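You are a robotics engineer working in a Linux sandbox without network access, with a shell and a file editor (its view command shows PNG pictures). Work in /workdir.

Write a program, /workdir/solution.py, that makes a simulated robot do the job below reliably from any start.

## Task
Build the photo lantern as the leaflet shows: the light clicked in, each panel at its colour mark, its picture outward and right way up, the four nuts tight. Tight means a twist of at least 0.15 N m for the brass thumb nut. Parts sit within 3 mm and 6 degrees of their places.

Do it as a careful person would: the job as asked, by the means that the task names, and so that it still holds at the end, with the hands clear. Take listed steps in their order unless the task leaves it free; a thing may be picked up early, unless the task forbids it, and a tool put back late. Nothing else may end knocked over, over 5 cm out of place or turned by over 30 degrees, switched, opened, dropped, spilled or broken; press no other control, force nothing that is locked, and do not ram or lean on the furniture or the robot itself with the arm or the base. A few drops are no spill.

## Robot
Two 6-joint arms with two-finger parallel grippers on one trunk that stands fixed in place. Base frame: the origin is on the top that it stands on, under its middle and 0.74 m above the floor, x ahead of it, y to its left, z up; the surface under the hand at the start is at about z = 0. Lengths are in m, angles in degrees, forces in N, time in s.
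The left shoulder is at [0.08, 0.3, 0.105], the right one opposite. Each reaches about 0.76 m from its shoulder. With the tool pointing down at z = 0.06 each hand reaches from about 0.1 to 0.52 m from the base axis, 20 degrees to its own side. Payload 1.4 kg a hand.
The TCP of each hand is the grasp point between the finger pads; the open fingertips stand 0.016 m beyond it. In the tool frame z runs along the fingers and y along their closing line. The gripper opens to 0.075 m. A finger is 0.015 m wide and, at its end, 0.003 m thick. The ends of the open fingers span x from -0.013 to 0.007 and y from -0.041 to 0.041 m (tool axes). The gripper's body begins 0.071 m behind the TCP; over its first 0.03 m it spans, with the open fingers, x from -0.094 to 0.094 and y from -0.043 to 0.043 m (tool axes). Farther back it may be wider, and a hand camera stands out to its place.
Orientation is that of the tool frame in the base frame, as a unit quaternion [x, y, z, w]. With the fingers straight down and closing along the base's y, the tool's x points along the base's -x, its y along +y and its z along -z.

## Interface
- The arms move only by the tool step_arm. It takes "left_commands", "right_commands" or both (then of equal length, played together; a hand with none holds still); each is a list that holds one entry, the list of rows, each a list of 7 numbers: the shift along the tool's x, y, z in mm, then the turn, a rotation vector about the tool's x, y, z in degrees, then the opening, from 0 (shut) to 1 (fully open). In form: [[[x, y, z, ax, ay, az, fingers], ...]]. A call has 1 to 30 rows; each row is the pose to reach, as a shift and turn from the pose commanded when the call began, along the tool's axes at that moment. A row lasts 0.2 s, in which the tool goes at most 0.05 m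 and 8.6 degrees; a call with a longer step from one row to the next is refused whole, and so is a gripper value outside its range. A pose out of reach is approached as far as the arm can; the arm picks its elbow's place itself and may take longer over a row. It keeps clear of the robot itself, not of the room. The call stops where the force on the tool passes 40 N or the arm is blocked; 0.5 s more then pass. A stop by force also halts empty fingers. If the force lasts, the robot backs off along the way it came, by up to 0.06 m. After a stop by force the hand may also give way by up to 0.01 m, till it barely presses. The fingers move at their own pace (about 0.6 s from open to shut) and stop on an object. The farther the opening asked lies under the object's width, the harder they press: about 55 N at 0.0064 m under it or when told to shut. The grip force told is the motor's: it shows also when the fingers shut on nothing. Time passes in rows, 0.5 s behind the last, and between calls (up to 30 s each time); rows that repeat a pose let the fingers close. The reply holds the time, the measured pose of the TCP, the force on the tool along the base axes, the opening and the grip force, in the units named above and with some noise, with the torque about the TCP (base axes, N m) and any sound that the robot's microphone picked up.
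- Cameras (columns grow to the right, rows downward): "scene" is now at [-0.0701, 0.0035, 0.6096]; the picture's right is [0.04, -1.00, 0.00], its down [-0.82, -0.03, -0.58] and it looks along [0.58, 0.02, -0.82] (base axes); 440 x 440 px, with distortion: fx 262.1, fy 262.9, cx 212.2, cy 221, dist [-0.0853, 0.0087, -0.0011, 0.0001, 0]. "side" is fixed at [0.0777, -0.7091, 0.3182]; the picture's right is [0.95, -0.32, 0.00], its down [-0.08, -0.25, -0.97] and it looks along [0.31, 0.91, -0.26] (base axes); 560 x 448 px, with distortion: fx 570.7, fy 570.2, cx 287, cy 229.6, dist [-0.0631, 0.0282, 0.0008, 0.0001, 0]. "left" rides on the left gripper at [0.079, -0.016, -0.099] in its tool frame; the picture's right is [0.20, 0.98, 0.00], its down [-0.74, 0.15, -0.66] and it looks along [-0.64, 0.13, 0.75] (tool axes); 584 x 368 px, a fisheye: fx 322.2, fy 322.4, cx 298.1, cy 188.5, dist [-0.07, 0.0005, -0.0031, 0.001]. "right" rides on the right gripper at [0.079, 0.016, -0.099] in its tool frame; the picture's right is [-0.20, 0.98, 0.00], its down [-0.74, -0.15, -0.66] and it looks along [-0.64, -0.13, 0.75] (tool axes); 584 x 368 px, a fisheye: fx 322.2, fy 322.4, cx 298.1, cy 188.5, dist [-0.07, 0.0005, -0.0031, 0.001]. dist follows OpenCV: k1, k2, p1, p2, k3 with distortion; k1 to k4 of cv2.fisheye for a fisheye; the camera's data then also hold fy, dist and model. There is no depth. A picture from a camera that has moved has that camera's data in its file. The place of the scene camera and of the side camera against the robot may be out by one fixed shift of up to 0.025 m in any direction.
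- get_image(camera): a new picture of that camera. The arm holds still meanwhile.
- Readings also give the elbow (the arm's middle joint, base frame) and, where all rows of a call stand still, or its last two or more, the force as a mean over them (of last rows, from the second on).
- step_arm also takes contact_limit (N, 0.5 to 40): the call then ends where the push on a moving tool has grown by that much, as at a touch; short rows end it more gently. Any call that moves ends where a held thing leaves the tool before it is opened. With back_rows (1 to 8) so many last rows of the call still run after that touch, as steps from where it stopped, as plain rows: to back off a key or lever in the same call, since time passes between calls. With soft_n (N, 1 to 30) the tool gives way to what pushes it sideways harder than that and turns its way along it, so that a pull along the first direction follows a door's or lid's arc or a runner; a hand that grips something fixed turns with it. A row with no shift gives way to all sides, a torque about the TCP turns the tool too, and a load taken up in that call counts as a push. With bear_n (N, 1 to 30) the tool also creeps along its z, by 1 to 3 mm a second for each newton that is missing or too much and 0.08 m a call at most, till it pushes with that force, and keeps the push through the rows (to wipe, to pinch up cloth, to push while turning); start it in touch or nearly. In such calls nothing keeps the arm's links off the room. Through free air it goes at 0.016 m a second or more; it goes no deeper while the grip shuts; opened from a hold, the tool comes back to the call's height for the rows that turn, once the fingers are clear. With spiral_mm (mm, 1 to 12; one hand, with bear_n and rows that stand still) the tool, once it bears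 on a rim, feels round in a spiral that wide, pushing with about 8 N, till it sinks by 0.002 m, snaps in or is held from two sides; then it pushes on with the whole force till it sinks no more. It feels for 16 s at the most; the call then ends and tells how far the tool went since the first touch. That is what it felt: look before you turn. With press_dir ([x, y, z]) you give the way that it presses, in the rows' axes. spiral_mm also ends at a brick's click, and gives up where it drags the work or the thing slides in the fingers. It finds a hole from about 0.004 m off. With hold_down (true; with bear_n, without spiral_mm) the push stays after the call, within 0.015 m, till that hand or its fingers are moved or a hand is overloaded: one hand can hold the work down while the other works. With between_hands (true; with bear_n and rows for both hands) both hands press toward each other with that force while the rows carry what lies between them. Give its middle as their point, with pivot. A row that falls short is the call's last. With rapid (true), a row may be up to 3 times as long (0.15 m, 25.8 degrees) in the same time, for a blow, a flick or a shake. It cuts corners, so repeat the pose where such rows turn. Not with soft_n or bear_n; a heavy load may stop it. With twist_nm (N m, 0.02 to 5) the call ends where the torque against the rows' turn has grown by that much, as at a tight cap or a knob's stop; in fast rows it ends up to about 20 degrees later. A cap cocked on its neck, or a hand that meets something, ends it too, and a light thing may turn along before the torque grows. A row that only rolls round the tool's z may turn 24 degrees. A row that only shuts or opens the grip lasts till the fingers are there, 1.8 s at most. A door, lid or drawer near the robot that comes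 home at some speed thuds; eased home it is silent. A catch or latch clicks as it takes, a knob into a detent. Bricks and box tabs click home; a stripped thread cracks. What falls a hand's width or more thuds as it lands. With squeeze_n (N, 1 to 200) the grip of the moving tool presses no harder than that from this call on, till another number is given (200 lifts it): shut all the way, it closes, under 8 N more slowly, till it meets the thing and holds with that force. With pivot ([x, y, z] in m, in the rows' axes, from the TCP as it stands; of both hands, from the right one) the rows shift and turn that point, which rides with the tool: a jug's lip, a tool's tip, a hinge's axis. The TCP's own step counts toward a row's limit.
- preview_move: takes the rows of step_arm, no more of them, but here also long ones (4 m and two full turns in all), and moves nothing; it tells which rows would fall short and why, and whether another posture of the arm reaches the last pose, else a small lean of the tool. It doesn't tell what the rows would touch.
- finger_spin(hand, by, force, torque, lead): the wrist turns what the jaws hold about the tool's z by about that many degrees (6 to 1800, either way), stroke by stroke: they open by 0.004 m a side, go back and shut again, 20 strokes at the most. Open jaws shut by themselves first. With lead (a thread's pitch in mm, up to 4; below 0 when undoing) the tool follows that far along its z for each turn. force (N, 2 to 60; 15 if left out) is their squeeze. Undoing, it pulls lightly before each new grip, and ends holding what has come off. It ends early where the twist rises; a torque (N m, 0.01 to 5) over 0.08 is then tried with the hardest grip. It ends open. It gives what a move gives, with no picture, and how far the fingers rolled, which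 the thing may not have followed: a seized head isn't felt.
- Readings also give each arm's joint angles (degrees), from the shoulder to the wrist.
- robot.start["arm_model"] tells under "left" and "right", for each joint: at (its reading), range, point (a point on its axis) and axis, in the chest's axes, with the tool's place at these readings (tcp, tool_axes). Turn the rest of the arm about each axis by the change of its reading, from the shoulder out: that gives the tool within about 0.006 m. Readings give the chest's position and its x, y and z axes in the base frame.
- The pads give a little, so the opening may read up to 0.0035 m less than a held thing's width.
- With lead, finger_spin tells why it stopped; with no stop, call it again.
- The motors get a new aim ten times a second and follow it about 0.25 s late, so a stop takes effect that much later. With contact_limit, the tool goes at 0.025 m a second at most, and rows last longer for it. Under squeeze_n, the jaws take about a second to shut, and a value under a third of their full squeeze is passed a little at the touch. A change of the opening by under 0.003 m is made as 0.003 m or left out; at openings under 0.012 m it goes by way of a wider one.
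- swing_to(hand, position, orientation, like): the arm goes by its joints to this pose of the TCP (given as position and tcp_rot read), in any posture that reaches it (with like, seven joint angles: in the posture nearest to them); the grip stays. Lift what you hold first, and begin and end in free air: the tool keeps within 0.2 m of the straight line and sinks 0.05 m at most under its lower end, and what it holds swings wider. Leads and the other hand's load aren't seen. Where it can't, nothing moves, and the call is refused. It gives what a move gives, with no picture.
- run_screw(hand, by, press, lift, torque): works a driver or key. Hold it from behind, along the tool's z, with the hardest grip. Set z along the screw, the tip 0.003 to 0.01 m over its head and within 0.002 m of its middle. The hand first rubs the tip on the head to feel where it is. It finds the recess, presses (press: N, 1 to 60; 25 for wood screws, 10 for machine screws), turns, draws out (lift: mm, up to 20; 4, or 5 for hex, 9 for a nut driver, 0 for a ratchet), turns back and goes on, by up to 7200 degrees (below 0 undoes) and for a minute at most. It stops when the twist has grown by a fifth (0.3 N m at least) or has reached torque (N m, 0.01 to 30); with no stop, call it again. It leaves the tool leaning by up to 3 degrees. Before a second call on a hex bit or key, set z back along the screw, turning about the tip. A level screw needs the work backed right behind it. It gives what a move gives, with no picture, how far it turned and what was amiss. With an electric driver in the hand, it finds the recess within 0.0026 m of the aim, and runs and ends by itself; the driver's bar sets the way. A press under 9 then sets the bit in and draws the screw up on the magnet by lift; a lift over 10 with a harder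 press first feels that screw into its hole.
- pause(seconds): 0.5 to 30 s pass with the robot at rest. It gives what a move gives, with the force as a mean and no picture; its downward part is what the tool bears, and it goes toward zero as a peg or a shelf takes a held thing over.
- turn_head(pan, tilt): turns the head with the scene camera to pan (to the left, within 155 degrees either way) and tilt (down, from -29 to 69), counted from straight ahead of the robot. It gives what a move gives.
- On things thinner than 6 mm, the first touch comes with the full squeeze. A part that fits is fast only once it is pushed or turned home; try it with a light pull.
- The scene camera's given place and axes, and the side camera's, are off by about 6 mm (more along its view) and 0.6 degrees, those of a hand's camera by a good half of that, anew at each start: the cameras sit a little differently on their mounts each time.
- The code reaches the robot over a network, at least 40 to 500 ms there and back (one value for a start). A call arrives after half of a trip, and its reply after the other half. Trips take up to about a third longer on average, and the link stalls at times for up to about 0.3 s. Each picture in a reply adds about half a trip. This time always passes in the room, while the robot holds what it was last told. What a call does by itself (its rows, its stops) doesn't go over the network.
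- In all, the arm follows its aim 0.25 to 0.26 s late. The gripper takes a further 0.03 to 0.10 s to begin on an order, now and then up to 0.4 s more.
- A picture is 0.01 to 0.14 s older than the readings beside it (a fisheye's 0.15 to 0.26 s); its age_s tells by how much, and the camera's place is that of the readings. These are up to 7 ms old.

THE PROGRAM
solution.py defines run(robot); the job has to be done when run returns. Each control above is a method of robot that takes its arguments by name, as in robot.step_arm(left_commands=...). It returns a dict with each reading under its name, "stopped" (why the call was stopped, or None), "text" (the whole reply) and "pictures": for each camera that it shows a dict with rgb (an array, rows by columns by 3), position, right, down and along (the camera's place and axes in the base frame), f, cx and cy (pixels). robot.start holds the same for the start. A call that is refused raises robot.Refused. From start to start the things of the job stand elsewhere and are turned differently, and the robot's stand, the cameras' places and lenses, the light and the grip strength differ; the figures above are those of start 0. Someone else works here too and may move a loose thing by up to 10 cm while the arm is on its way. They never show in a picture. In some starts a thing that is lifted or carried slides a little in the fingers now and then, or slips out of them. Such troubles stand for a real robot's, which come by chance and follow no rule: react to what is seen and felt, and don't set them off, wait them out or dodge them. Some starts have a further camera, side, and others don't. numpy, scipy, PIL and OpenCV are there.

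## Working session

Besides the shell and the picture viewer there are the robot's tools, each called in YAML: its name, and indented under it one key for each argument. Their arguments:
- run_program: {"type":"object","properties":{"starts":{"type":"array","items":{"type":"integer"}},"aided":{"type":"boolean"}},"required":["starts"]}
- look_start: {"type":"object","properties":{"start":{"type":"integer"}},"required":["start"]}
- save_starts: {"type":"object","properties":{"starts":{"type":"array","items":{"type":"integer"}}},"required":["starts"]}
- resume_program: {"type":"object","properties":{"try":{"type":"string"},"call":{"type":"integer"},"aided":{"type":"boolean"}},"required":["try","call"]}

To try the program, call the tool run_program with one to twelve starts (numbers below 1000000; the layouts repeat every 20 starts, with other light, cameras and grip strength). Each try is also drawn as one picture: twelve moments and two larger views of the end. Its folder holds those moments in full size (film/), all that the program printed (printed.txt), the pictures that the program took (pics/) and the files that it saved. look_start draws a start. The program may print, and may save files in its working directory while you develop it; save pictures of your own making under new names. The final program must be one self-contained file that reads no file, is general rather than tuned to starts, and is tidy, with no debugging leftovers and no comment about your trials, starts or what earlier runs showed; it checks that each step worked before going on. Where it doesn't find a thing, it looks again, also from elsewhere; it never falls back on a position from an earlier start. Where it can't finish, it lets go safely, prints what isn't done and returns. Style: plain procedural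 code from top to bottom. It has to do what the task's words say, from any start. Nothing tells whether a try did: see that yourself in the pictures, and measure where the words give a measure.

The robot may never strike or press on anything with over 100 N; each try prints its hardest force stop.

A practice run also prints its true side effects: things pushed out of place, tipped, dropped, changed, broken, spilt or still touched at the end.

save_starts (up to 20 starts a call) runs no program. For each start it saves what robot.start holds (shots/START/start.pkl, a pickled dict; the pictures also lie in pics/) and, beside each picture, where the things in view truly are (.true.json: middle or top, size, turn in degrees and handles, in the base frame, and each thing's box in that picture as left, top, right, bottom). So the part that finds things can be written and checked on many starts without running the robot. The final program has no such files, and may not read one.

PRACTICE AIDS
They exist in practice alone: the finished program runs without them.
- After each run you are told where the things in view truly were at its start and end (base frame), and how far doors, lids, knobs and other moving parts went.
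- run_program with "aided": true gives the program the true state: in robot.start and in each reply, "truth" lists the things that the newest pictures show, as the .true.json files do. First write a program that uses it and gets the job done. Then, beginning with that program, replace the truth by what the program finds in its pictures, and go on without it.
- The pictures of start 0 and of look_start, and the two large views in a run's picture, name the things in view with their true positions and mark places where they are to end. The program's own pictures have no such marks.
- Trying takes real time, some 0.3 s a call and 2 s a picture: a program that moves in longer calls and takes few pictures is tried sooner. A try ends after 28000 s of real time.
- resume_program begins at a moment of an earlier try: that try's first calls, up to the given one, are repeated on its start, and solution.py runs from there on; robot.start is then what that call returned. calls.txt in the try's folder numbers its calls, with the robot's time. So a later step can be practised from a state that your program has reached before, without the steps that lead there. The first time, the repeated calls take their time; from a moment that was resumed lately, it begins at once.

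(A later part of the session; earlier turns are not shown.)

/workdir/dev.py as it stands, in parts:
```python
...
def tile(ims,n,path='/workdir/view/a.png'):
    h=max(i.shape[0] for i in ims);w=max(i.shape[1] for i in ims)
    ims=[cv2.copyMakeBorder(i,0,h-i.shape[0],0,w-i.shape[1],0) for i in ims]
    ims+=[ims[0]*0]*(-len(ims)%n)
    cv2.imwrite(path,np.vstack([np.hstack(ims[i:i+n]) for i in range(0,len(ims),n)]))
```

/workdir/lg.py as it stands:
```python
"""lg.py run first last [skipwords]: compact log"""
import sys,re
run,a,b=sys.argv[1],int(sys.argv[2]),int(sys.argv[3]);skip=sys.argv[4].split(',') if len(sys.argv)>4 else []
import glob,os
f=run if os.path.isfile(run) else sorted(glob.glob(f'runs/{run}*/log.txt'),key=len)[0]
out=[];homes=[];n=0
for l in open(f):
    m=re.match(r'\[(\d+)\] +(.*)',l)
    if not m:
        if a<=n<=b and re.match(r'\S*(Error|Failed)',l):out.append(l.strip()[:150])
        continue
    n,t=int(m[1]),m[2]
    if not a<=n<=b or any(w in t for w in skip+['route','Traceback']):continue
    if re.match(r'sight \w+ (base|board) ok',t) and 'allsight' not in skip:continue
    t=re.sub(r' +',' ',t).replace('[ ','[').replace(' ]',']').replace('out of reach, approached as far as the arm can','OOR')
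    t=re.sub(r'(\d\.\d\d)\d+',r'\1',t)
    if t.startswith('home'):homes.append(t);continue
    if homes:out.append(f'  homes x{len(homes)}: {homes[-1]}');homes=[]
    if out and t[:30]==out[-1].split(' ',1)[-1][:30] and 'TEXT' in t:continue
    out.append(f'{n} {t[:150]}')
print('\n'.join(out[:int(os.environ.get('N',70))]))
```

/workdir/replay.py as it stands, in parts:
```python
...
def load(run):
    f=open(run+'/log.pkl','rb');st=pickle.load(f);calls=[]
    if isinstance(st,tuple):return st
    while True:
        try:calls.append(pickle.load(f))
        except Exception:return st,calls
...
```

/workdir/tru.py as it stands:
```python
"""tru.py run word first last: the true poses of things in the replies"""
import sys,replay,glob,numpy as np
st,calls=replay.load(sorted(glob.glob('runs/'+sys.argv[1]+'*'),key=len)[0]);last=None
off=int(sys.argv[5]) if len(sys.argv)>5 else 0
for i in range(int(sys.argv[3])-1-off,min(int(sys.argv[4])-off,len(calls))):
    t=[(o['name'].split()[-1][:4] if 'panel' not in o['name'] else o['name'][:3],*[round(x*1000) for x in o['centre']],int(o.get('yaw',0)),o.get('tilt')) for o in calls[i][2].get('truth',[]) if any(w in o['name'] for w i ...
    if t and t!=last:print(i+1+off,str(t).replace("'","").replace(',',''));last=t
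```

View /workdir/runs/021_start14/film.png

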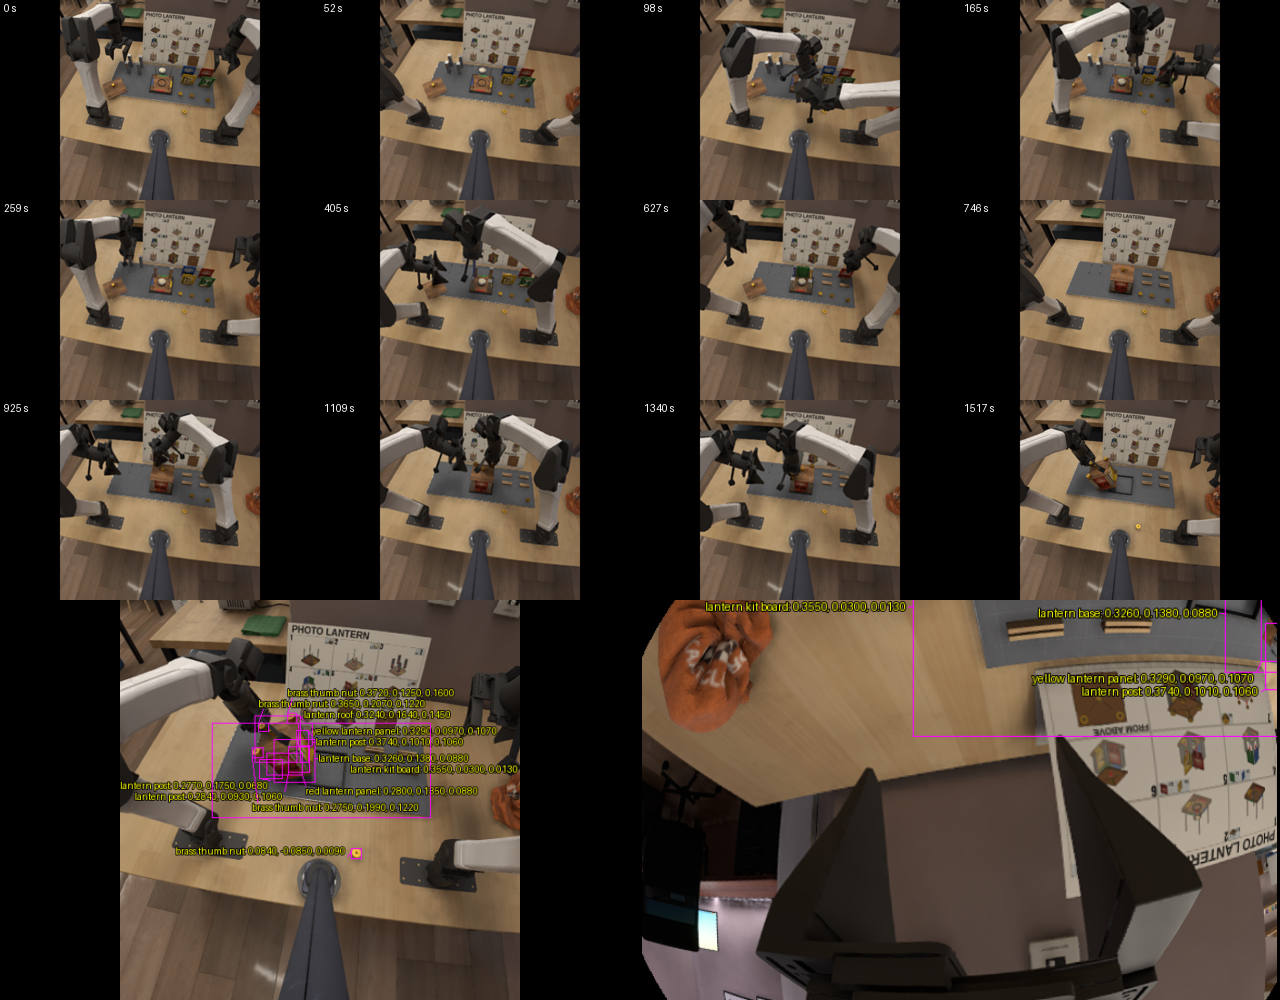

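```bash
cd /workdir && grep -A3 "^\[684\]    spots" runs/021_start14/log.txt | cut -c1-150;  N=40 python3 lg.py 021_start14 693 705 retake CHECKP BAD | cut -c1-200
```

```text
[684]    spots nut [[-160.6  -144.61    0.      1.91]
 [  35.81   42.87    0.      1.81]
 [ -58.75   46.08    0.      1.07]]
[684]    watch right ['nut 3'] [-396.04   30.05   42.    149.26]
693 sight l nut 3 ok 0.94 48 z2=5.1 [8.5 1.3 0.3 -0. 0. -0.]
693 sight l nut 3 BAD 0.44 23 z2=2.0 [6. 0.2 0.3 -0. 0. -0.]
693 sight l nut 3 BAD 0.39 22 z2=2.2 [-0.2 1.1 5.6 -2.2 0. -0.]
693 sight l nut 3 BAD 0.27 15 z2=2.2 [0.8 -3.1 5.3 -1.9 -0. 0.]
693 sight l nut 3 BAD 0.29 16 z2=4.6 [-0.8 -5.7 3.2 -8.4 0. 0.]
693 sight l nut 3 BAD 0.36 21 z2=3.4 [-0.3 -6.6 -0.2 -5.9 0. 0.]
693 sight l nut 3 BAD 0.39 23 z2=2.0 [0.3 3.3 0.6 -10.3 -0. -0.]
693 sight l nut 3 BAD 0.47 18 z2=8.4 [-0.6 -4.8 -7.7 -14.9 -0.1 0.]
693 sight l nut 3 ok 0.51 18 z2=6.3 [-0.3 -1. -9.7 1.5 -0. 0.]
693 sight l nut 3 BAD 0.43 15 z2=6.1 [0.1 2.5 -9.4 -7. -0. -0.]
693 sight l nut 3 ok 0.55 21 z2=6.3 [-0.2 6.3 -6.3 -10.8 0. -0.]
693 sight l nut 3 BAD 0.45 17 z2=5.1 [-0.4 7.4 -2.5 8.4 -0. -0.]
693 sight l nut 3 BAD 0.44 18 z2=3.2 [0.5 6.9 2.4 5.8 0. -0.]
693 sight l nut 3 BAD 0.38 22 z2=2.6 [-0.3 4. 4.5 0.2 0. -0.]
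693 sight l nut 3 ok 0.58 28 z2=10.1 [5. 0.8 6.6 -19. 0. 14.5]
693 sight l nut 3 ok 0.62 30 z2=4.6 [4.8 -3.1 6.3 2.7 0. -2.1]
693 sight l nut 3 ok 0.58 29 z2=11.0 [2.6 -6.1 4. 20.5 0. -15.7]
693 sight l nut 3 BAD 0.43 20 z2=4.1 [0.6 -8.2 0.5 2.5 0. -1.9]
693 sight l nut 3 BAD 0.39 17 z2=4.4 [-2.9 -6.8 -4.4 -3.6 0. 2.8]
693 sight l nut 3 BAD 0.34 14 z2=4.7 [-4.3 -4. -4.9 -5.7 0. 4.4]
693 sight l nut 3 BAD 0.44 15 z2=7.3 [-5.9 -1.4 -7.7 -9.6 -0. 7.4]
693 sight l nut 3 ok 0.50 17 z2=3.6 [-4.2 2.7 -5. -3.7 -0. 2.8]
693 sight l nut 3 BAD 0.34 15 z2=3.4 [-3.1 4.6 -2.9 -1. -0. 0.7]
693 sight l nut 3 BAD 0.46 19 z2=4.3 [-1.2 7.5 -1. 3.7 0. -2.8]
693 sight l nut 3 BAD 0.35 16 z2=1.9 [0.6 4.9 0.5 -5.6 -0. 4.3]
693 sight l nut 3 BAD 0.29 14 z2=3.1 [4. 3.4 4.6 -4.7 -0. 3.6]
693 inspect nut 3 0 [0.94 0.62 0.58 0.58]
693 sight l nut 3 ok 0.94 48 z2=5.1 [8.5 1.3 0.3 -0. 0. -0.]
693 grip nut 3 0.48 left fingers [0.04 -0.17 -0.98] [-0.82 3.17 20.59]
695 sight l nut 3 ok 0.85 34 z2=0.3 [0.7 1.1 0.4 0. 0. -0.]
695 sight l nut 3 ok 0.85 34 z2=0.1 [0.7 1.1 0.4 0. 0. -0.]
699 sight l nut 3 ok 0.90 35 z2=0.7 [-0.1 -0.3 0.4 -0.1 0.1 0.]
699 sight l nut 3 ok 0.90 35 z2=0.2 [-0.1 -0.4 0.3 -0.2 0.1 0.]
699 arrived [0.07 -1. 0.28 -0.04 0.12 0.01]
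700 held at [-3.29 -0.07 7.45] gap 21.8 [0.04 -0.16 0.]
703 sight l board BAD 0.03 1 z2=0.1 [0. -0.1 -0. -0. -0. 0.]
703 sight l nut 3 BAD 0.09 3 z2=0.4 [-0.1 0.3 0.9 -0.4 -0.1 0.]
703 sight l nut 3 BAD 0.19 7 z2=12.6 [4.5 -17.6 15.6 -7.8 -2.1 -0.]
704 TEXT ['stops so far: 1, the hardest at 44 N', 'stopped in row 4 (left hand): the force on the tool passed its limit at 44 N (the readings are from aft
705 took up aim [0. 0.08 0.04 0. 0. 0.01]
```

```bash
cd /workdir && N=90 python3 lg.py 021_start26 25 120 retake CHECKP BAD "sight " | cut -c1-170
```

```text
25 CHECKPOINT kit t 44.0 cpu 5 20:19
28 scene 0.79 [-0.16 0.15 0.22 0.07 0.04 0.1]
28 panel colours [0. 0.93 0. 0. 0. 0. 0. 0.89 0.94 0. 0. 0. 0. 0. 0.8 0.02]
29 scene 0.79 [-0.07 0.01 0.04 -0. -0. -0.02]
29 spots light [[123.2 -65.9 0. 1.79]
29 spots roof [[-72. 268. 10. 1.57]]
29 spots nut [[-64.48 -175.51 0. 2.24]
29 watch right ['light'] [-107.62 88.56 14. 278.98]
32 sight r light ok 0.74 50 z2=2.8 [5. 2.7 1.2 0. -0.1 0.]
32 inspect light 0 [0.74]
32 sight r light ok 0.74 50 z2=2.8 [5. 2.7 1.2 0. -0.1 0.]
32 grip light 1.0 left fingers [0.06 -0.5 -0.87] [-0.6 5.46 20.99]
36 sight l light ok 0.75 45 z2=3.5 [0. -4.2 0.8 -0.1 -0. -0.]
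36 sight l light ok 0.74 45 z2=1.3 [0. -4.1 1. -0.4 -0.1 -0.]
36 FAILED a pose is out of the left arm's reach
37 watch right ['light'] [-229.17 27.99 14. 188.98]
40 sight r light ok 0.86 57 z2=0.8 [0.5 2.2 0.8 -0. -0. 0.]
40 sight r light ok 0.79 52 z2=3.5 [-0.4 2. -2.2 -0. 0.2 0.]
40 sight r light ok 0.71 47 z2=18.3 [-1.4 1.6 -5. 0. 0.3 0.]
40 sight r light BAD 0.35 23 z2=8.1 [-10.5 -3.8 -0.3 -0. 0. -0.]
40 inspect light 0 [0.86 0.79 0.71 0.]
40 sight r light ok 0.86 57 z2=0.8 [0.5 2.2 0.8 -0. -0. 0.]
40 grip light 0.65 left fingers [0.44 -0.43 -0.79] [-4.45 4.26 20.19]
43 sight l base BAD 0.16 4 z2=2.7 [-0.6 -0.5 0.1 0. -0.1 0.]
43 sight l light ok 0.68 41 z2=0.4 [0.9 -1. -0.2 0. 0.2 0.]
43 sight l light ok 0.68 41 z2=0.2 [0.8 -1. -0.2 0.1 0.3 0.]
47 sight l light ok 0.65 37 z2=2.9 [-1.5 -0.3 0.7 0. 0.1 0.]
47 sight l light ok 0.63 36 z2=2.4 [-2.1 0.1 1.1 -0. 0. -0.]
47 arrived [0.54 -0.91 1.72 -0.41 0.11 0.07]
48 held at [-4.9 -0.42 5.94] gap 42.3 [0.2 -0.2 0.]
51 sight l light ok 0.62 29 z2=1.1 [-0.6 0.9 0.5 -0.3 -0.5 -0.2]
51 sight l light ok 0.67 32 z2=0.3 [-0.7 1. 0.4 0. -0.2 -0.1]
52 watch right ['light', 'base'] [-120.9 45.94 55. 240.]
56 sight lr light ok 0.61 44 z2=3.4 [-0.7 0.7 -0.6 0.9 1.1 0.1]
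56 sight lr light ok 0.64 45 z2=0.5 [-0.9 0.7 -0.6 1.3 1.7 0.1]
  homes x1: home 0 [-1.25 0.76] z 4.5
61 sight lr light ok 0.66 47 z2=1.7 [0.3 -0.3 0.6 -0.5 -0.6 -0.]
61 sight lr light ok 0.65 47 z2=0.7 [0.1 -0.3 0.8 -0.8 -1.1 -0.1]
  homes x8: home 8 [0.21 -0.35] z 4.5
69 depth [0.48 0.57 0.3] [-0.8 0. 3.3]
70 depth [-0.42 -1.07 0.03] [-0.3 0.4 2.3]
  homes x1: home 0 [-0.49 0.78] z 4.5
76 sight lr light ok 0.62 43 z2=1.2 [0.1 -0.1 0.1 -0.3 -0.4 -0.]
76 sight lr light ok 0.67 46 z2=1.3 [0.1 -0.2 0.2 -0.3 -0.7 -0.1]
  homes x2: home 2 [-0.28 -0.07] z 3.1
78 depth [-0.04 -0.02 0.21] [-0.7 0.6 1.]
79 depth [-0.07 -0.91 0.3] [-0.7 -0.4 1.]
  homes x1: home 0 [-1.18 0.05] z 5.4
85 sight lr light ok 0.69 50 z2=0.2 [0.3 -0.3 0. -0.1 -0.1 -0.]
85 sight lr light ok 0.67 47 z2=0.3 [0.2 -0.3 0.1 0.1 -0.1 -0.]
  homes x5: home 5 [-0.52 -0.07] z 3.3
90 depth [-0.34 -0.27 0.1] [-0.2 0.4 1.2]
91 depth [-0.04 -0.53 0.26] [-0.6 0.3 3.2]
  homes x1: home 0 [0. -0.3] z 5.3
97 sight lr light ok 0.61 42 z2=0.5 [-0.1 0.1 0. -0.2 -0.2 -0.]
97 sight lr light ok 0.58 41 z2=0.6 [-0. -0. -0.1 -0.6 -0.6 -0.]
  homes x3: home 3 [-0.07 0.48] z 3.3
100 depth [-0.34 0.79 0.32] [-1.8 1.3 1.9]
101 depth [0.54 0.48 0.36] [-0.8 0.3 2.4]
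  homes x1: home 0 [-0.2 0.38] z 4.4
107 sight lr light ok 0.64 44 z2=0.1 [0.3 -0.3 -0.1 -0. -0. -0.]
107 sight lr light ok 0.62 42 z2=0.2 [0.4 -0.5 -0.1 0.1 -0.1 -0.]
  homes x3: home 3 [0.21 -0.15] z 4.2
110 depth [-0.01 0.19 0.22] [-1.6 0.5 2.1]
111 depth [0.03 -0.24 0.32] [-0.8 0. 3.2]
112 FAILED the light didn't go in
112 come clear left
115 sight l light ok 0.54 26 z2=0.1 [0.4 -0.3 -0.3 0.3 0.3 -0.]
115 sight l light ok 0.56 27 z2=0.1 [0.4 -0.4 -0.3 0.4 0.2 -0.]
116 watch right ['light', 'base'] [-122.5 45.83 55. 240.]
120 sight lr light BAD 0.49 33 z2=1.3 [0.7 -0.5 -0.6 0.6 0.7 0.]
120 sight lr light ok 0.60 40 z2=1.1 [0.9 -0.4 -1. 1.2 1.6 0.]
120 MOVED light [0.9 -0.44 -1.02 1.23 1.6 0.03]
120 sight lr light ok 0.58 39 z2=0.4 [0.4 -0.1 -0.1 -0.1 0.1 0.]
```

```bash
cd /workdir && cat sv.py | head -40; python3 tru.py 021_start26 puck,base 28 112 | head -30
```

```text
"""sv.py run word first last [zoom] [cols]: draws the sightings of things whose name holds word between calls first..last"""
import sys
from replay import *
import dev,cv2
run,word,a,b=sys.argv[1],sys.argv[2],int(sys.argv[3]),int(sys.argv[4])
size=int(sys.argv[5]) if len(sys.argv)>5 else 480
cols=int(sys.argv[6]) if len(sys.argv)>6 else 3
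ims=[]
def hook(g,pic,name,view,z,good):
    if word in name and a<=pic.get('n',0)<=b:
        _,shape,place,bl=view;T=place(z);E=g['visible_pieces'](pic,shape,T,bl)
        if not len(E):return
        uv,n,tr=g['find_edges'](pic,E,T,2);p=g['project'](pic,g['carry'](T,E[:,:3]));ok=(abs(((uv-p)*n).sum(1))<.9)&(tr>.15)
        c=(p.min(0)+p.max(0))/2;r=max((p.max(0)-p.min(0)).max()/2+12,25);zz=size/2/r
        raw=dev.draw(pic,[],zz,(c[0]-r,c[1]-r,c[0]+r,c[1]+r))
        im=dev.draw(pic,[(E[ok],T,(0,255,0)),(E[~ok],T,(0,0,255))],zz,(c[0]-r,c[1]-r,c[0]+r,c[1]+r))
        cv2.putText(im,f"{pic['n']} {pic['hand']} {name} {'ok' if good else 'BAD'} {ok.mean():.2f}",(4,16),0,.5,(255,255,0),1)
        if os.environ.get('RAW'):ims.append(raw)
        ims.append(im)
try:replay(run,hook,upto=b+1)
except Exception as e:print('ERR',repr(e))
dev.tile(ims,cols);print(len(ims))
28 [(ligh 461 -85 23 128 0)]
37 [(ligh 461 -85 23 128 0) (base 333 -20 68 -90 0)]
49 [(ligh 459 -83 45 128 1) (base 333 -20 68 -90 0)]
50 [(ligh 333 -19 148 127 0) (base 333 -20 68 -90 0)]
52 [(ligh 331 -18 59 127 1) (base 333 -20 68 -90 0)]
57 [(ligh 333 -20 45 126 1) (base 333 -20 68 -90 0)]
58 [(ligh 333 -20 45 126 2) (base 333 -20 68 -90 0)]
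62 [(ligh 332 -19 43 126 0) (base 333 -20 68 -90 0)]
63 [(ligh 334 -22 44 126 1) (base 333 -20 68 -90 0)]
64 [(ligh 333 -20 42 126 1) (base 333 -20 68 -90 0)]
65 [(ligh 333 -19 43 126 1) (base 333 -20 68 -90 0)]
66 [(ligh 335 -21 44 126 1) (base 333 -20 68 -90 0)]
67 [(ligh 333 -21 44 126 1) (base 333 -20 68 -90 0)]
68 [(ligh 334 -21 45 126 1) (base 333 -20 68 -90 0)]
69 [(ligh 333 -20 40 126 0) (base 333 -20 68 -90 0)]
70 [(ligh 333 -20 40 126 1) (base 333 -20 68 -90 0)]
71 [(ligh 332 -19 47 126 0) (base 333 -20 68 -90 0)]
72 [(ligh 333 -20 44 126 1) (base 333 -20 68 -90 0)]
73 [(ligh 334 -21 47 126 1) (base 333 -20 68 -90 0)]
77 [(ligh 333 -21 43 126 0) (base 333 -20 68 -90 0)]
78 [(ligh 333 -20 40 126 0) (base 333 -20 68 -90 0)]
79 [(ligh 334 -21 40 127 0) (base 333 -20 68 -90 0)]
80 [(ligh 333 -20 47 127 0) (base 333 -20 68 -90 0)]
81 [(ligh 333 -21 45 126 1) (base 333 -20 68 -90 0)]
82 [(ligh 335 -21 46 126 1) (base 333 -20 68 -90 0)]
86 [(ligh 335 -21 44 126 0) (base 333 -20 68 -90 0)]
87 [(ligh 334 -22 43 126 0) (base 333 -20 68 -90 0)]
88 [(ligh 334 -22 45 126 1) (base 333 -20 68 -90 0)]
89 [(ligh 333 -21 43 126 0) (base 333 -20 68 -90 0)]
90 [(ligh 333 -21 40 126 0) (base 333 -20 68 -90 0)]
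```

```bash
cd /workdir && git status 2>/dev/null | head -1; cp solution.py runs/021_solution.py; cat replay.py | head -30; RAW=1 OMP_NUM_THREADS=1 python3 sv.py runs/021_start26 light 56 56 360 4
```

```text
"""replay(run_dir, hook=None, sol=None, upto=None): runs the run's solution.py (or sol) against the recorded replies. returns globals"""
import sys,pickle,numpy as np,os
class End(BaseException):pass
def load(run):
    f=open(run+'/log.pkl','rb');st=pickle.load(f);calls=[]
    if isinstance(st,tuple):return st
    while True:
        try:calls.append(pickle.load(f))
        except Exception:return st,calls
def replay(run,hook=None,sol=None,upto=None,patch=None,before=None):
    run=os.path.abspath(run);g={};f=sol or run+'/solution.py';exec(compile(open(f).read(),f,'exec'),g)
    st,calls=load(run)
    os.makedirs('/tmp/replay',exist_ok=True);g['DBG']['logfile']='/tmp/replay/log.txt';open('/tmp/replay/log.txt','w')
    g['DBG']['hook']=(lambda *a:hook(g,*a)) if hook else (lambda *a:None)
    class R:
        start=st;Refused=ValueError;i=0
        def __getattr__(s,k):
            def call(**kw):
                if R.i>=len(calls) or (upto and R.i+g['DBG'].get('first',0)>=upto):raise End()
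                if before:before(g,R.i+g['DBG'].get('first',0),k,kw)
                c=calls[R.i];R.i+=1
                if c[0]!=k:print('replay diverges at',R.i,k,c[0]);raise End()
                return c[2]
            return call
    if patch:patch(g)
    cwd=os.getcwd();os.chdir('/tmp/replay')
    rec=g['Recorder'](R());g['link']['robot']=rec
    try:g['main'](rec)
    except End:pass
    finally:os.chdir(cwd)
4
```

View /workdir/view/a.png

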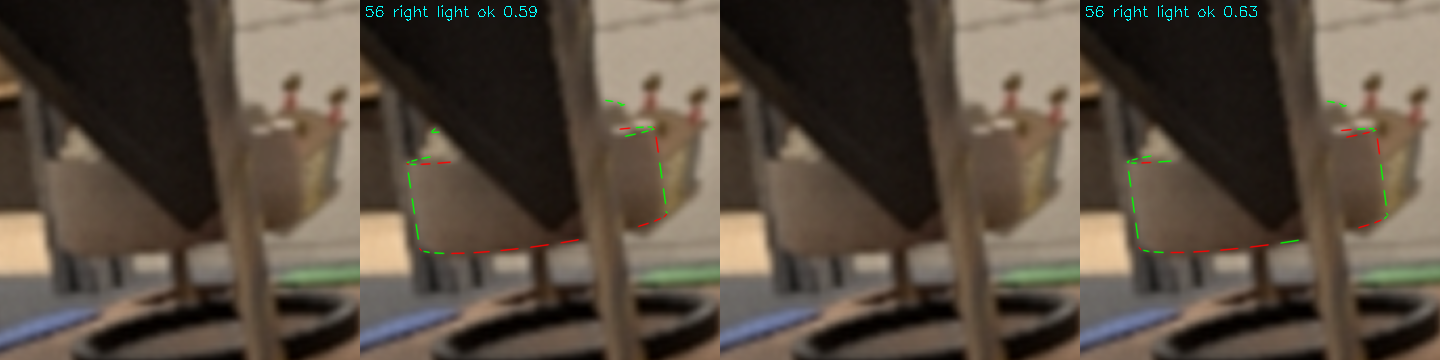

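```bash
cd /workdir && for d in runs/021_* runs/019_*; do n=$(grep -m1 "] light \[" $d/log.txt | sed -E 's/\[([0-9]+)\].*/\1/'); [ -z "$n" ] && continue; echo "${d#runs/} $(awk -v n=$n -F'[][]' '$2<=n' $d/log.txt | grep "depth" | sed -E 's/.*depth \[([^]]*)\].*/\1/' | awk '{printf "%s ", $3}') | $(python3 tru.py ${d#runs/} puck $((n-4)) $((n+10)) | sed -E 's/^[0-9]+ //; s/[][]//g; s/ligh //' | awk '{printf "%s ", $3}') | $(grep -m1 "] light \[" $d/log.txt | cut -c1-70) $(grep "press " $d/log.txt | tail -1 | awk '{print $3}')"; done; python3 - <<'E'
import pickle
from replay import load
st,c=load('runs/021_start26'); print([o for o in c[69][2]['truth'] if 'puck' in o['name']])
E
```

```text
021_start11 -1.6  | 45 39 39 39 39 38  | [54] light [ 0.43 -0.3   2.88  0.3   0.08 -0.08] 19
021_start14 -2.47  | 44 39 39 39 38 38  | [61] light [ 0.23 -0.46  2.41  0.03  0.28  0.05] 19
021_start17 -0.9  | 45 40 40 39 39 38  | [85] light [-1.06 -0.82  3.4  -0.47  0.45  0.17] 19
021_start19 -2.41  | 46 39 39 38  | [59] light [-0.07  0.33  1.94  0.22  0.3  -0.05] 19
021_start21 -2.04  | 43 39 39 39 38 38 38 38  | [58] light [-0.28  0.17  2.65 -0.02 -0.02  0.05] 19
021_start23 -1.81  | 45 39 38  | [62] light [-0.17  0.51  2.59  0.09  0.33  0.11] 19
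021_start25 -1.45  | 44 39 39 39 39 38 38  | [59] light [-0.51 -0.48  2.8  -0.1   0.3   0.07] 19
021_start27 -2.04  | 43 39 39 39 38  | [54] light [ 0.42 -0.83  2.86 -0.01  0.06 -0.12] 19
021_start28 -1.27  | 44 39 39 39 38 38  | [53] light [-0.04 -0.18  2.98  0.16  0.22 -0.3 ] 25
021_start29 -1.72  | 44 39 39 39 38 38  | [58] light [ 0.72 -0.55  2.82 -0.02  0.37  0.04] 19
021_start32 -2.55  | 44 39 38 38  | [53] light [-0.67 -0.03  1.82  0.23  0.38  0.05] 19
019_start1 -1.76  | 43 39 39 39 39 38 38 38  | [57] light [ 0.04  0.19  2.63  0.07  0.34 -0.28] 25
019_start10 -2.42  | 45 39 39 39 38  | [63] light [ 0.16 -0.04  1.85  0.11  0.13  0.2 ] 19
019_start13 -2.05  | 44 39 39 39 39 38 38  | [60] light [0.   0.34 2.61 0.21 0.11 0.22] 19
019_start16 -1.25  | 43 39 39 39 39 38  | [84] light [ 0.13  0.22  3.02 -0.15  0.15  0.11] 19
019_start18 -1.86  | 45 39 39 38  | [61] light [-0.95 -0.22  2.49 -0.07  0.4   0.05] 19
019_start2 -2.21  | 44 39 39 38  | [52] light [ 0.32 -0.41  1.98  0.14  0.23 -0.18] 19
019_start3 -1.66  | 44 39 39 39 39 38  | [57] light [ 0.02 -1.    2.84  0.15  0.2  -0.02] 19
019_start5 -1.93  | 44 39 39 39 38  | [70] light [ 0.19 -0.63  2.61 -0.27  0.18  0.09] 19
019_start6 -1.97  | 45 39 39 39 38  | [69] light [-0.33 -0.47  2.49  0.08  0.2  -0.18] 12
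019_start7 -2.31  | 45 39 39 39 39 38  | [67] light [-0.23 -0.33  1.85 -0.07  0.26 -0.03] 19
019_start8 -1.89  | 43 39 39 39 39 38 38  | [56] light [ 0.23  0.15  3.02  0.11  0.37 -0.16] 19
019_start9 -1.74  | 44 39 39 39 39 38  | [59] light [ 0.13 -0.42  2.81 -0.04  0.17 -0.13] 19
[{'name': 'lantern puck light', 'centre': [0.333, -0.02, 0.04], 'size': [0.044, 0.044, 0.025], 'yaw': 126.0, 'tilt': 1, 'foot_top_z': [0.028, 0.053]}]grep: runs/021_solution.py/log.txt: Not a directory
```

```bash
cd /workdir && N=30 python3 lg.py 021_start21 664 690 retake CHECKP BAD "sight " | cut -c1-260; echo; N=24 python3 lg.py 021_start25 708 730 retake CHECKP BAD "sight " | cut -c1-260; echo; N=50 python3 lg.py 021_start27 660 712 retake CHECKP BAD "sight " | cut -c1-200; python3 tru.py 021_start27 nut 660 712 | cut -c1-200 | tail -22
```

```text
665 sight lr nut 2 ok 0.87 81 z2=0.5 [-0.4 2.4 -0.3 0. -0. -0.]
665 sight lr nut 2 ok 0.87 81 z2=0.5 [-0.4 2.4 -0.3 0. -0. -0.]
665 PLACED nut 2 0.87 [0.16 0.02 -0.15 0.01 -0.02 0.04]
665 CHECKPOINT nut2t t 1529.7 cpu 117 20:58
669 scene 0.43 [0.32 0.01 -0.59 -0.11 -0.09 -0.09]
669 spots nut [[-155.07 -227.02 0. 1.86]
669 watch left ['nut 3'] [-281.7 -142.46 42. 179.26]
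669 watch left ['nut 3'] [-118.29 -142.46 28. 269.26]
673 sight l nut 3 ok 0.98 56 z2=0.5 [3.2 1.1 1. 0.1 -0.1 0.]
673 sight l nut 3 ok 0.55 33 z2=6.3 [-2.2 4.8 -2.9 -0. -0. -0.]
673 sight l nut 3 ok 0.60 33 z2=0.7 [-0.2 0.6 1.2 -7.9 -0. 0.]
673 sight l nut 3 BAD 0.43 21 z2=3.6 [-1.7 -1.7 -1.7 -13.3 -0. 0.]
673 sight l nut 3 BAD 0.37 18 z2=2.1 [-0.6 -0.6 -3.8 7.9 0. 0.]
673 sight l nut 3 ok 0.58 32 z2=0.7 [-0.6 -2.9 -0.5 5.2 -0. 0.]
673 sight l nut 3 ok 0.56 33 z2=5.8 [-0.1 -7.2 4.8 -11.8 0. -0.]
673 sight l nut 3 ok 0.51 31 z2=2.9 [0.3 -2.2 -3.8 12.5 0. -0.]
673 sight l nut 3 ok 0.51 31 z2=1.2 [-1.5 -1.4 -4.4 -6. -0. -0.]
673 sight l nut 3 BAD 0.48 31 z2=2.3 [0.6 0.3 -4.4 -7.7 -0. 0.]
673 sight l nut 3 BAD 0.49 32 z2=3.5 [0.7 2.6 -3.7 12.4 -0. 0.]
673 sight l nut 3 BAD 0.46 28 z2=2.1 [-1.3 4. -3. 11.2 0. 0.]
673 sight l nut 3 BAD 0.48 29 z2=2.4 [-0.1 3.6 -1. -12.4 0. 0.]
673 sight l nut 3 BAD 0.41 24 z2=2.6 [-1. 4.4 2.8 -12.6 -0. 0.]
673 sight l nut 3 ok 0.53 26 z2=0.8 [1.6 -0.7 -0.7 -0.1 -0. 0.1]
673 sight l nut 3 ok 0.74 35 z2=2.3 [2.5 0.1 4.8 -8.7 0. 6.6]
673 sight l nut 3 ok 0.74 35 z2=2.1 [2. -2.6 3.1 8.3 0. -6.3]
673 sight l nut 3 ok 0.50 24 z2=5.1 [-0.1 -8.1 3.5 12.3 0. -9.4]
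673 sight l nut 3 ok 0.59 32 z2=4.1 [-1.1 -2.8 -0.8 15.2 0. -11.6]
673 sight l nut 3 BAD 0.31 19 z2=1.1 [2.2 2.6 2.6 -1.9 0. 1.4]
673 sight l nut 3 ok 0.61 37 z2=1.7 [-0.8 0. -2.8 5.9 -0. -4.5]
673 sight l nut 3 ok 0.64 39 z2=1.7 [-3. 0.4 -2.2 -8.8 0. 6.7]

711 scene 0.43 [0.55 0.41 -0.19 -0.15 0.06 -0.11]
711 spots nut [[-132.91 -207.03 0. 1.62]]
711 watch left ['nut 3'] [-281.7 -79.64 42. 179.26]
715 sight l nut 3 BAD 0.41 24 z2=2.4 [5.2 3.1 -0.3 0. -0. -0.]
715 sight l nut 3 BAD 0.30 18 z2=13.6 [8.6 9.3 -0.9 0. -0. -0.]
715 sight l nut 3 BAD 0.48 29 z2=3.1 [0.1 1.7 4. -13.7 -0. 0.]
715 sight l nut 3 BAD 0.39 23 z2=3.1 [0.1 1.2 6.6 -4.8 -0. -0.]
715 sight l nut 3 BAD 0.41 20 z2=2.7 [-0. -3. 1.4 -14.1 0. -0.]
715 sight l nut 3 BAD 0.39 19 z2=1.3 [0.1 -4.5 1.1 -1.8 -0. -0.]
715 sight l nut 3 BAD 0.46 22 z2=4.7 [0.7 -4.8 -3.7 14.8 -0. -0.]
715 sight l nut 3 ok 0.88 50 z2=6.4 [0.5 -1.9 -5. -21.5 0.1 -0.]
715 sight l nut 3 ok 0.88 50 z2=2.4 [0.4 0.7 -5.3 8.3 0.1 0.]
715 sight l nut 3 BAD 0.46 28 z2=2.2 [-0.5 -0.1 -4.8 -7.5 0. 0.]
715 sight l nut 3 BAD 0.39 24 z2=4.6 [-0.1 0.8 -6.4 -14.6 -0. 0.]
715 sight l nut 3 BAD 0.43 28 z2=1.6 [-0. 4.1 -1.8 6.2 0. 0.]
715 sight l nut 3 BAD 0.31 20 z2=1.5 [0.5 3.5 0.6 -4.6 0. 0.]
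715 sight l nut 3 BAD 0.39 25 z2=3.2 [0.4 3.4 0.9 14.2 -0. 0.]
715 sight l nut 3 BAD 0.31 19 z2=9.8 [4. -6.1 6.4 11. 0. -8.4]
715 sight l nut 3 BAD 0.35 20 z2=7.0 [3.9 6.3 6.3 -12.1 -0. 9.2]
715 sight l nut 3 BAD 0.31 17 z2=5.6 [5.3 0.8 6.9 8.3 0. -6.4]
715 sight l nut 3 BAD 0.49 24 z2=1.0 [0.4 -3.9 0.1 -0.6 -0. 0.5]
715 sight l nut 3 BAD 0.45 22 z2=4.5 [3.1 -7. 4.1 -3.4 0. 2.6]
715 sight l nut 3 BAD 0.31 17 z2=2.0 [-1.4 -4.1 -2.2 -5.1 0. 3.9]
715 sight l nut 3 BAD 0.31 18 z2=4.9 [-2.8 -5.9 -4.2 -6.2 0. 4.7]

661 sight l nut 3 ok 0.85 41 z2=1.9 [-0.8 -2.1 0.8 0. -0. 0.]
661 sight l nut 3 ok 0.85 41 z2=0.5 [-0.9 -2.1 0.9 0. -0.1 0.]
665 sight l nut 3 ok 0.77 36 z2=1.4 [-0.6 0.7 1.4 -0.1 -0.1 0.]
665 sight l nut 3 ok 0.77 36 z2=0.6 [-0.7 0.7 1.5 -0.2 -0.1 0.]
665 arrived [0.25 0.3 1.4 -0.06 0.07 0.11]
666 held at [-3.53 0.05 6.14] gap 20.29 [0.07 -0. 0.]
668 TEXT ['heard: thud', 'stopped in row 30 (left hand): the held thing left the tool; the commanded pose is now the measured one']
669 took up aim [-0.05 0.02 -0.05 0.03 -0. -0.02]
669 FAILED the left arm was stopped: stopped in row 30 (left hand): the held thing left the tool; the commanded pose is now the measured one
669 LOST nut 3
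671 scene 0.48 [0.42 -0.23 -0.31 0.01 0.01 -0.04]
671 spots nut [[-4.88 183.19 0. 2.45]]
671 watch left ['nut 3'] [-376.92 -18.09 42. 149.26]
673 sight l nut 3 BAD 0.37 22 z2=0.8 [1.6 2.4 -0.4 -0. 0. 0.]
673 sight l nut 3 BAD 0.34 21 z2=5.9 [8.6 -2.7 -0.3 0.1 0. 0.]
673 sight l nut 3 BAD 0.41 26 z2=3.0 [-0.8 2.8 0.3 9.4 0.1 0.]
673 sight l nut 3 ok 0.63 38 z2=1.0 [0.3 1.5 -1. -6.6 -0. -0.]
673 sight l nut 3 ok 0.53 32 z2=5.4 [0.3 1.8 -0.2 22. -0.1 -0.]
673 sight l nut 3 BAD 0.34 19 z2=3.9 [-0.3 1.6 3.3 -17.7 0. -0.]
673 sight l nut 3 BAD 0.46 25 z2=0.5 [0.3 -1.9 1.1 -0.4 -0. 0.]
673 sight l nut 3 ok 0.50 24 z2=1.4 [-0.2 -2.8 -1.2 -7.9 -0. -0.]
673 sight l nut 3 BAD 0.44 21 z2=5.2 [-0.9 -2.3 -2.2 15.2 -0. -0.]
673 sight l nut 3 ok 0.81 44 z2=1.6 [-0.1 -2.9 -2.1 -8.9 0. -0.]
673 sight l nut 3 ok 0.81 44 z2=5.1 [-0.1 -1.6 -3.2 20.6 0. 0.]
673 sight l nut 3 BAD 0.28 17 z2=1.4 [-0.1 1.1 -4.5 1.4 0. 0.]
673 sight l nut 3 BAD 0.40 25 z2=3.5 [0. -0.6 -6.2 -10.8 -0. -0.]
673 sight l nut 3 BAD 0.44 28 z2=1.1 [0.2 2.3 -2.3 -5.6 0. -0.]
673 sight l nut 3 BAD 0.41 24 z2=2.2 [1.6 2.4 1. -7.5 -0.1 5.7]
673 sight l nut 3 BAD 0.43 26 z2=3.3 [2. 1.8 1.8 11.8 -0. -9.1]
673 sight l nut 3 BAD 0.24 10 z2=4.6 [5.2 1.1 6.8 -1.5 0. 1.1]
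673 sight l nut 3 BAD 0.38 21 z2=6.0 [1.7 1.7 2.4 -18.3 0. 14.]
673 sight l nut 3 BAD 0.38 20 z2=1.4 [1.8 -1.3 1.2 -0. 0. 0.]
673 sight l nut 3 ok 0.52 25 z2=2.8 [1.2 -2.4 1.6 -11.8 -0. 9.]
673 sight l nut 3 BAD 0.48 23 z2=1.8 [0.7 -3.3 1.3 8.1 0. -6.2]
673 sight l nut 3 BAD 0.38 18 z2=0.7 [-0.8 -2.6 -1.3 1.6 0. -1.2]
673 sight l nut 3 BAD 0.38 20 z2=4.0 [-1.3 -2.9 -1.7 14.1 -0. -10.8]
673 sight l nut 3 BAD 0.29 17 z2=0.9 [-1.5 -0.2 -1.9 5.8 -0. -4.5]
673 sight l nut 3 BAD 0.37 22 z2=5.0 [-2. 0.4 -2.8 -16.2 -0. 12.4]
673 sight l nut 3 BAD 0.45 27 z2=0.8 [-0.5 2.8 -0.9 -3.4 -0. 2.6]
673 inspect nut 3 9 [0.81 0.81 0.63 0.53]
673 sight l nut 3 ok 0.81 44 z2=1.6 [-0.1 -2.9 -2.1 -8.9 0. -0.]
673 grip nut 3 1.0 left fingers [0.58 0.47 -0.67] [-6.58 0. 18.91]
675 sight l nut 3 ok 0.77 36 z2=1.4 [0.4 2. 0. 0.3 0.1 0.]
675 sight l nut 3 ok 0.77 37 z2=0.4 [0.4 2.1 0. 1. 0. 0.]
679 sight l nut 3 ok 0.68 30 z2=0.3 [-0.1 0.3 0.2 -0.4 -0.1 -0.]
679 sight l nut 3 ok 0.70 31 z2=0.4 [-0.1 0.2 0.1 -1.3 -0.2 0.]
679 arrived [-0.94 -0.32 0.09 0.02 -0.01 0.28]
680 held at [-1.81 -0.17 6.62] gap 20.29 [0.17 0. 0.]
683 sight l nut 3 ok 0.85 28 z2=0.7 [0.2 -0.1 -2. -0.1 0.1 0.1]
683 sight l nut 3 ok 0.91 29 z2=0.3 [0.5 -0.1 -2.6 -0. -2.2 -0.]
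660 [(nut 199 -70 11 -83 90) (nut 378 75 126 39 0) (nut 378 -15 126 137 0) (nut 288 75 126 -10 0)]
667 [(nut 198 -69 36 -83 90) (nut 378 75 126 39 0) (nut 378 -15 126 137 0) (nut 288 75 126 -10 0)]
668 [(nut 332 218 21 128 90) (nut 378 75 126 39 0) (nut 378 -15 126 137 0) (nut 288 75 126 -10 0)]
680 [(nut 332 217 21 128 90) (nut 378 75 126 39 0) (nut 378 -15 126 137 0) (nut 288 75 126 -10 0)]
681 [(nut 331 218 48 129 90) (nut 378 75 126 39 0) (nut 378 -15 126 137 0) (nut 288 75 126 -10 0)]
682 [(nut 278 216 41 171 7) (nut 378 75 126 39 0) (nut 378 -15 126 137 0) (nut 288 75 126 -10 0)]
684 [(nut 277 216 23 171 6) (nut 378 75 126 39 0) (nut 378 -15 126 137 0) (nut 288 75 126 -10 0)]
685 [(nut 278 216 19 171 6) (nut 378 75 126 39 0) (nut 378 -15 126 137 0) (nut 288 75 126 -10 0)]
687 [(nut 278 217 19 171 0) (nut 378 75 126 39 0) (nut 378 -15 126 137 0) (nut 288 75 126 -10 0)]
697 [(nut 278 218 19 170 1) (nut 378 75 126 39 0) (nut 378 -15 126 137 0) (nut 288 75 126 -10 0)]
698 [(nut 278 219 19 162 0) (nut 378 75 126 39 0) (nut 378 -15 126 137 0) (nut 288 75 126 -10 0)]
709 [(nut 277 219 46 162 0) (nut 378 75 126 39 0) (nut 378 -15 126 137 0) (nut 288 75 126 -10 0)]
710 [(nut 285 -13 156 113 1) (nut 378 75 126 39 0) (nut 378 -15 126 137 0) (nut 288 75 126 -10 0)]
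```

```bash
cd /workdir && S="sight ,retake,CHECKP,watch,route"; N=14 python3 lg.py 021_start21 674 690 "$S" | cut -c1-330; echo; N=10 python3 lg.py 021_start25 716 730 "$S" | cut -c1-330; echo; N=14 python3 lg.py 021_start27 686 700 "$S" | cut -c1-200; echo;  N=24 python3 lg.py 021_start23 205 250 "$S" | cut -c1-200; python3 tru.py 021_start23 blue 215 230; grep -E "^(22[0-5]) " runs/021_start23/calls.txt | cut -c1-150
```

```text
674 TEXT ["left hand OOR: row 10 (row 10: the arm would meet the robot's body; short by 0.01 m and 0.0 degrees)"]
675 took up aim [0.22 -0.02 -0.16 0.13 0.02 0.03]
675 FAILED the left arm was stopped: out of reach
680 inspect nut 3 1 [0.9 0.87 0.83 0.]
680 grip nut 3 1.0 left fingers [-0.53 -0.41 -0.74] [5.12 4.01 18.24]
688 arrived [-1.6 -1.41 -0.99 0.03 -0. -0.1]
689 held at [-2.94 -0.67 8.88] gap 20.40 [-0.07 -0.05 -0.]

718 TEXT ["right hand OOR: row 17 (row 17: the arm would meet the robot's body; short by 0.00 m and 6.0 degrees)"]
719 took up aim [0.09 -0.01 0.04 -0.04 0.03 -0.02]
719 FAILED the right arm was stopped: out of reach
722 inspect nut 3 0 [0.91 0.77 0.52 0.]
722 grip nut 3 1.0 right fingers [0.74 -0.09 -0.67] [-6.58 0. 18.91]
727 TEXT ["right hand OOR: row 3 (row 3: the arm would meet the robot's body; short by 0.00 m and 0.0 degrees)"]
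728 took up aim [0.21 0.03 0.03 -0.01 0.01 0.16]
728 FAILED the right arm was stopped: out of reach

690 inspect nut 3 0 [0.92 0. 0. 0.]
690 grip nut 3 1.0 left fingers [0.4 -0.01 -0.91] [2.46 -4.21 20.04]
696 arrived [1. -1.07 1.18 0.15 0.11 -0.07]
697 held at [-3.84 -1. 6.35] gap 21.5 [0.05 -0.08 0.]
698 TEXT ['stopped in row 5 (left hand): the held thing left the tool; the commanded pose is now the measured one']
699 took up aim [-0.05 -0.02 -0.02 0.02 -0.01 -0.01]
699 FAILED the left arm was stopped: stopped in row 5 (left hand): the held thing left the tool; the commanded pose is now the measured one
699 LOST nut 3

211 arrived [-0.54 -1.25 0.72 0.34 -0.43 0.16]
212 held at [-1.85 -0.83 6.65] gap 2.1 [0. -0.24 0.24]
213 stand 1.0 [60. -125. 10. 0. 0. -173.77]
218 touch down [-0.06 0.55 -0.61 0.03 0.25 -0.14] [0.5 0.5 6.1]
222 held at [-1.02 0.23 8.91] gap 2.1 [-0. 0.05 0.03]
224 TEXT ['stopped in row 5 (right hand): the held thing left the tool; the commanded pose is now the measured one']
225 took up aim [-0.05 0.02 -0.02 0.03 -0. 0.02]
225 FAILED the right arm was stopped: stopped in row 5 (right hand): the held thing left the tool; the commanded pose is now the measured one
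225 LOST panel 0
227 inspect panel 0 1 [0.77 0.71 0.69 0.67]
227 grip panel 0 1.0 right fingers [-0.05 0.46 -0.89] [-0. 5.29 77.38]
230 FAILED the panel 0 wasn't where it had been
233 inspect panel 0 0 [0. 0. 0. 0.]
237 inspect panel 0 0 [0. 0. 0. 0.]
240 scene 0.63 [0. -0.31 -0.08 0.13 -0.07 0.08]
240 spots panel [[-223. -275. 90. 0.26]
240 spots roof [[-78. 230. 55. 1.66]]
240 spots nut [[-45.99 -126.52 0. 2.66]
244 inspect panel 0 0 [0.5]
247 inspect panel 0 0 [0.71]
247 FAILED no way was found to hold the panel 0
249 inspect panel 0 1 [0.74 0.74 0.73 0.73]
249 FAILED no way was found to hold the panel 0
215 [(blu 344 -96 78 -83 0)]
217 [(blu 344 -93 60 -84 0)]
218 [(blu 344 -94 54 -84 0)]
220 [(blu 345 -93 54 -84 2)]
221 [(blu 346 -93 54 -84 3)]
222 [(blu 344 -94 54 -84 0)]
223 [(blu 344 -96 81 -84 1)]
224 [(blu 349 -10 48 -175 90)]
220 347.3 s step_arm
221 348.7 s step_arm
222 350.1 s step_arm
223 351.7 s step_arm
224 354.1 s step_arm
225 354.9 s swing_to
```

```bash
cd /workdir && cat > t50.py <<'E'
import sys,cv2,numpy as np
from replay import load
import dev
st,c=load('runs/021_start23')
ims=[]
for i in range(225,len(c)):
    k,kw,r=c[i]
    if k=='get_image':
        im=r['pictures'][kw['camera']]['rgb'][...,::-1].copy()
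        if kw['camera']=='scene': im=cv2.resize(im[120:304,70:362],None,fx=2,fy=2)
        cv2.putText(im,f"{i+1} {kw['camera']}",(4,16),0,.5,(255,255,0),1); ims.append(im)
print(len(ims)); dev.tile(ims[:6],3)
print([o for o in c[239][2]['truth'] if 'blue' in o['name']])
E
python3 t50.py
```

```text
15
[{'name': 'blue lantern panel', 'centre': [0.349, -0.01, 0.048], 'size': [0.077, 0.003, 0.088], 'yaw': -175.0, 'tilt': 90, 'foot_top_z': [0.01, 0.085]}]
```

View /workdir/view/a.png

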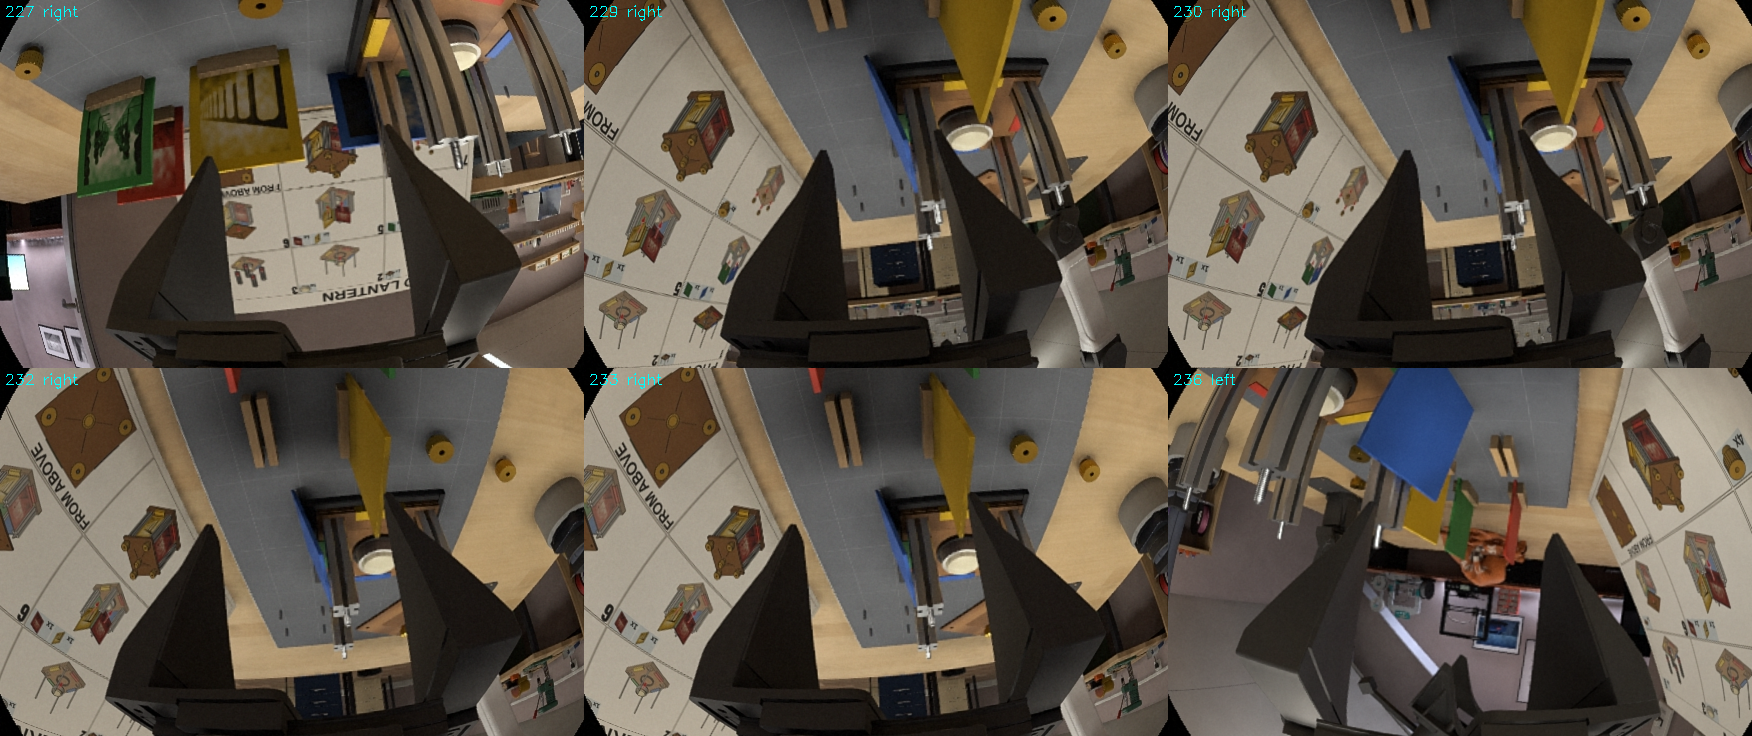

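```bash
cd /workdir && cp -r src src_v4 && cat > t51.py <<'E'
import pickle,sys,cv2,numpy as np,dev
ims=[]
for s in sys.argv[2:]:
    for d in pickle.load(open(f'runs/020_start{s}/drops.pkl','rb')):
        if sys.argv[1] not in d['name']: continue
        for pic,T in d['views'][:2]:
            im=pic['rgb'][...,::-1].copy()
            if pic['model']!='fisheye': im=cv2.resize(im[130:290,80:334],(584,368),interpolation=cv2.INTER_CUBIC)
            cv2.putText(im,f"{s} {d['name']}",(4,16),0,.5,(255,255,0),1); ims.append(im)
print(len(ims)); dev.tile([cv2.resize(i,None,fx=.8,fy=.8,interpolation=cv2.INTER_AREA) for i in ims],4)
E
python3 t51.py post 0 1
```

```text
16
```

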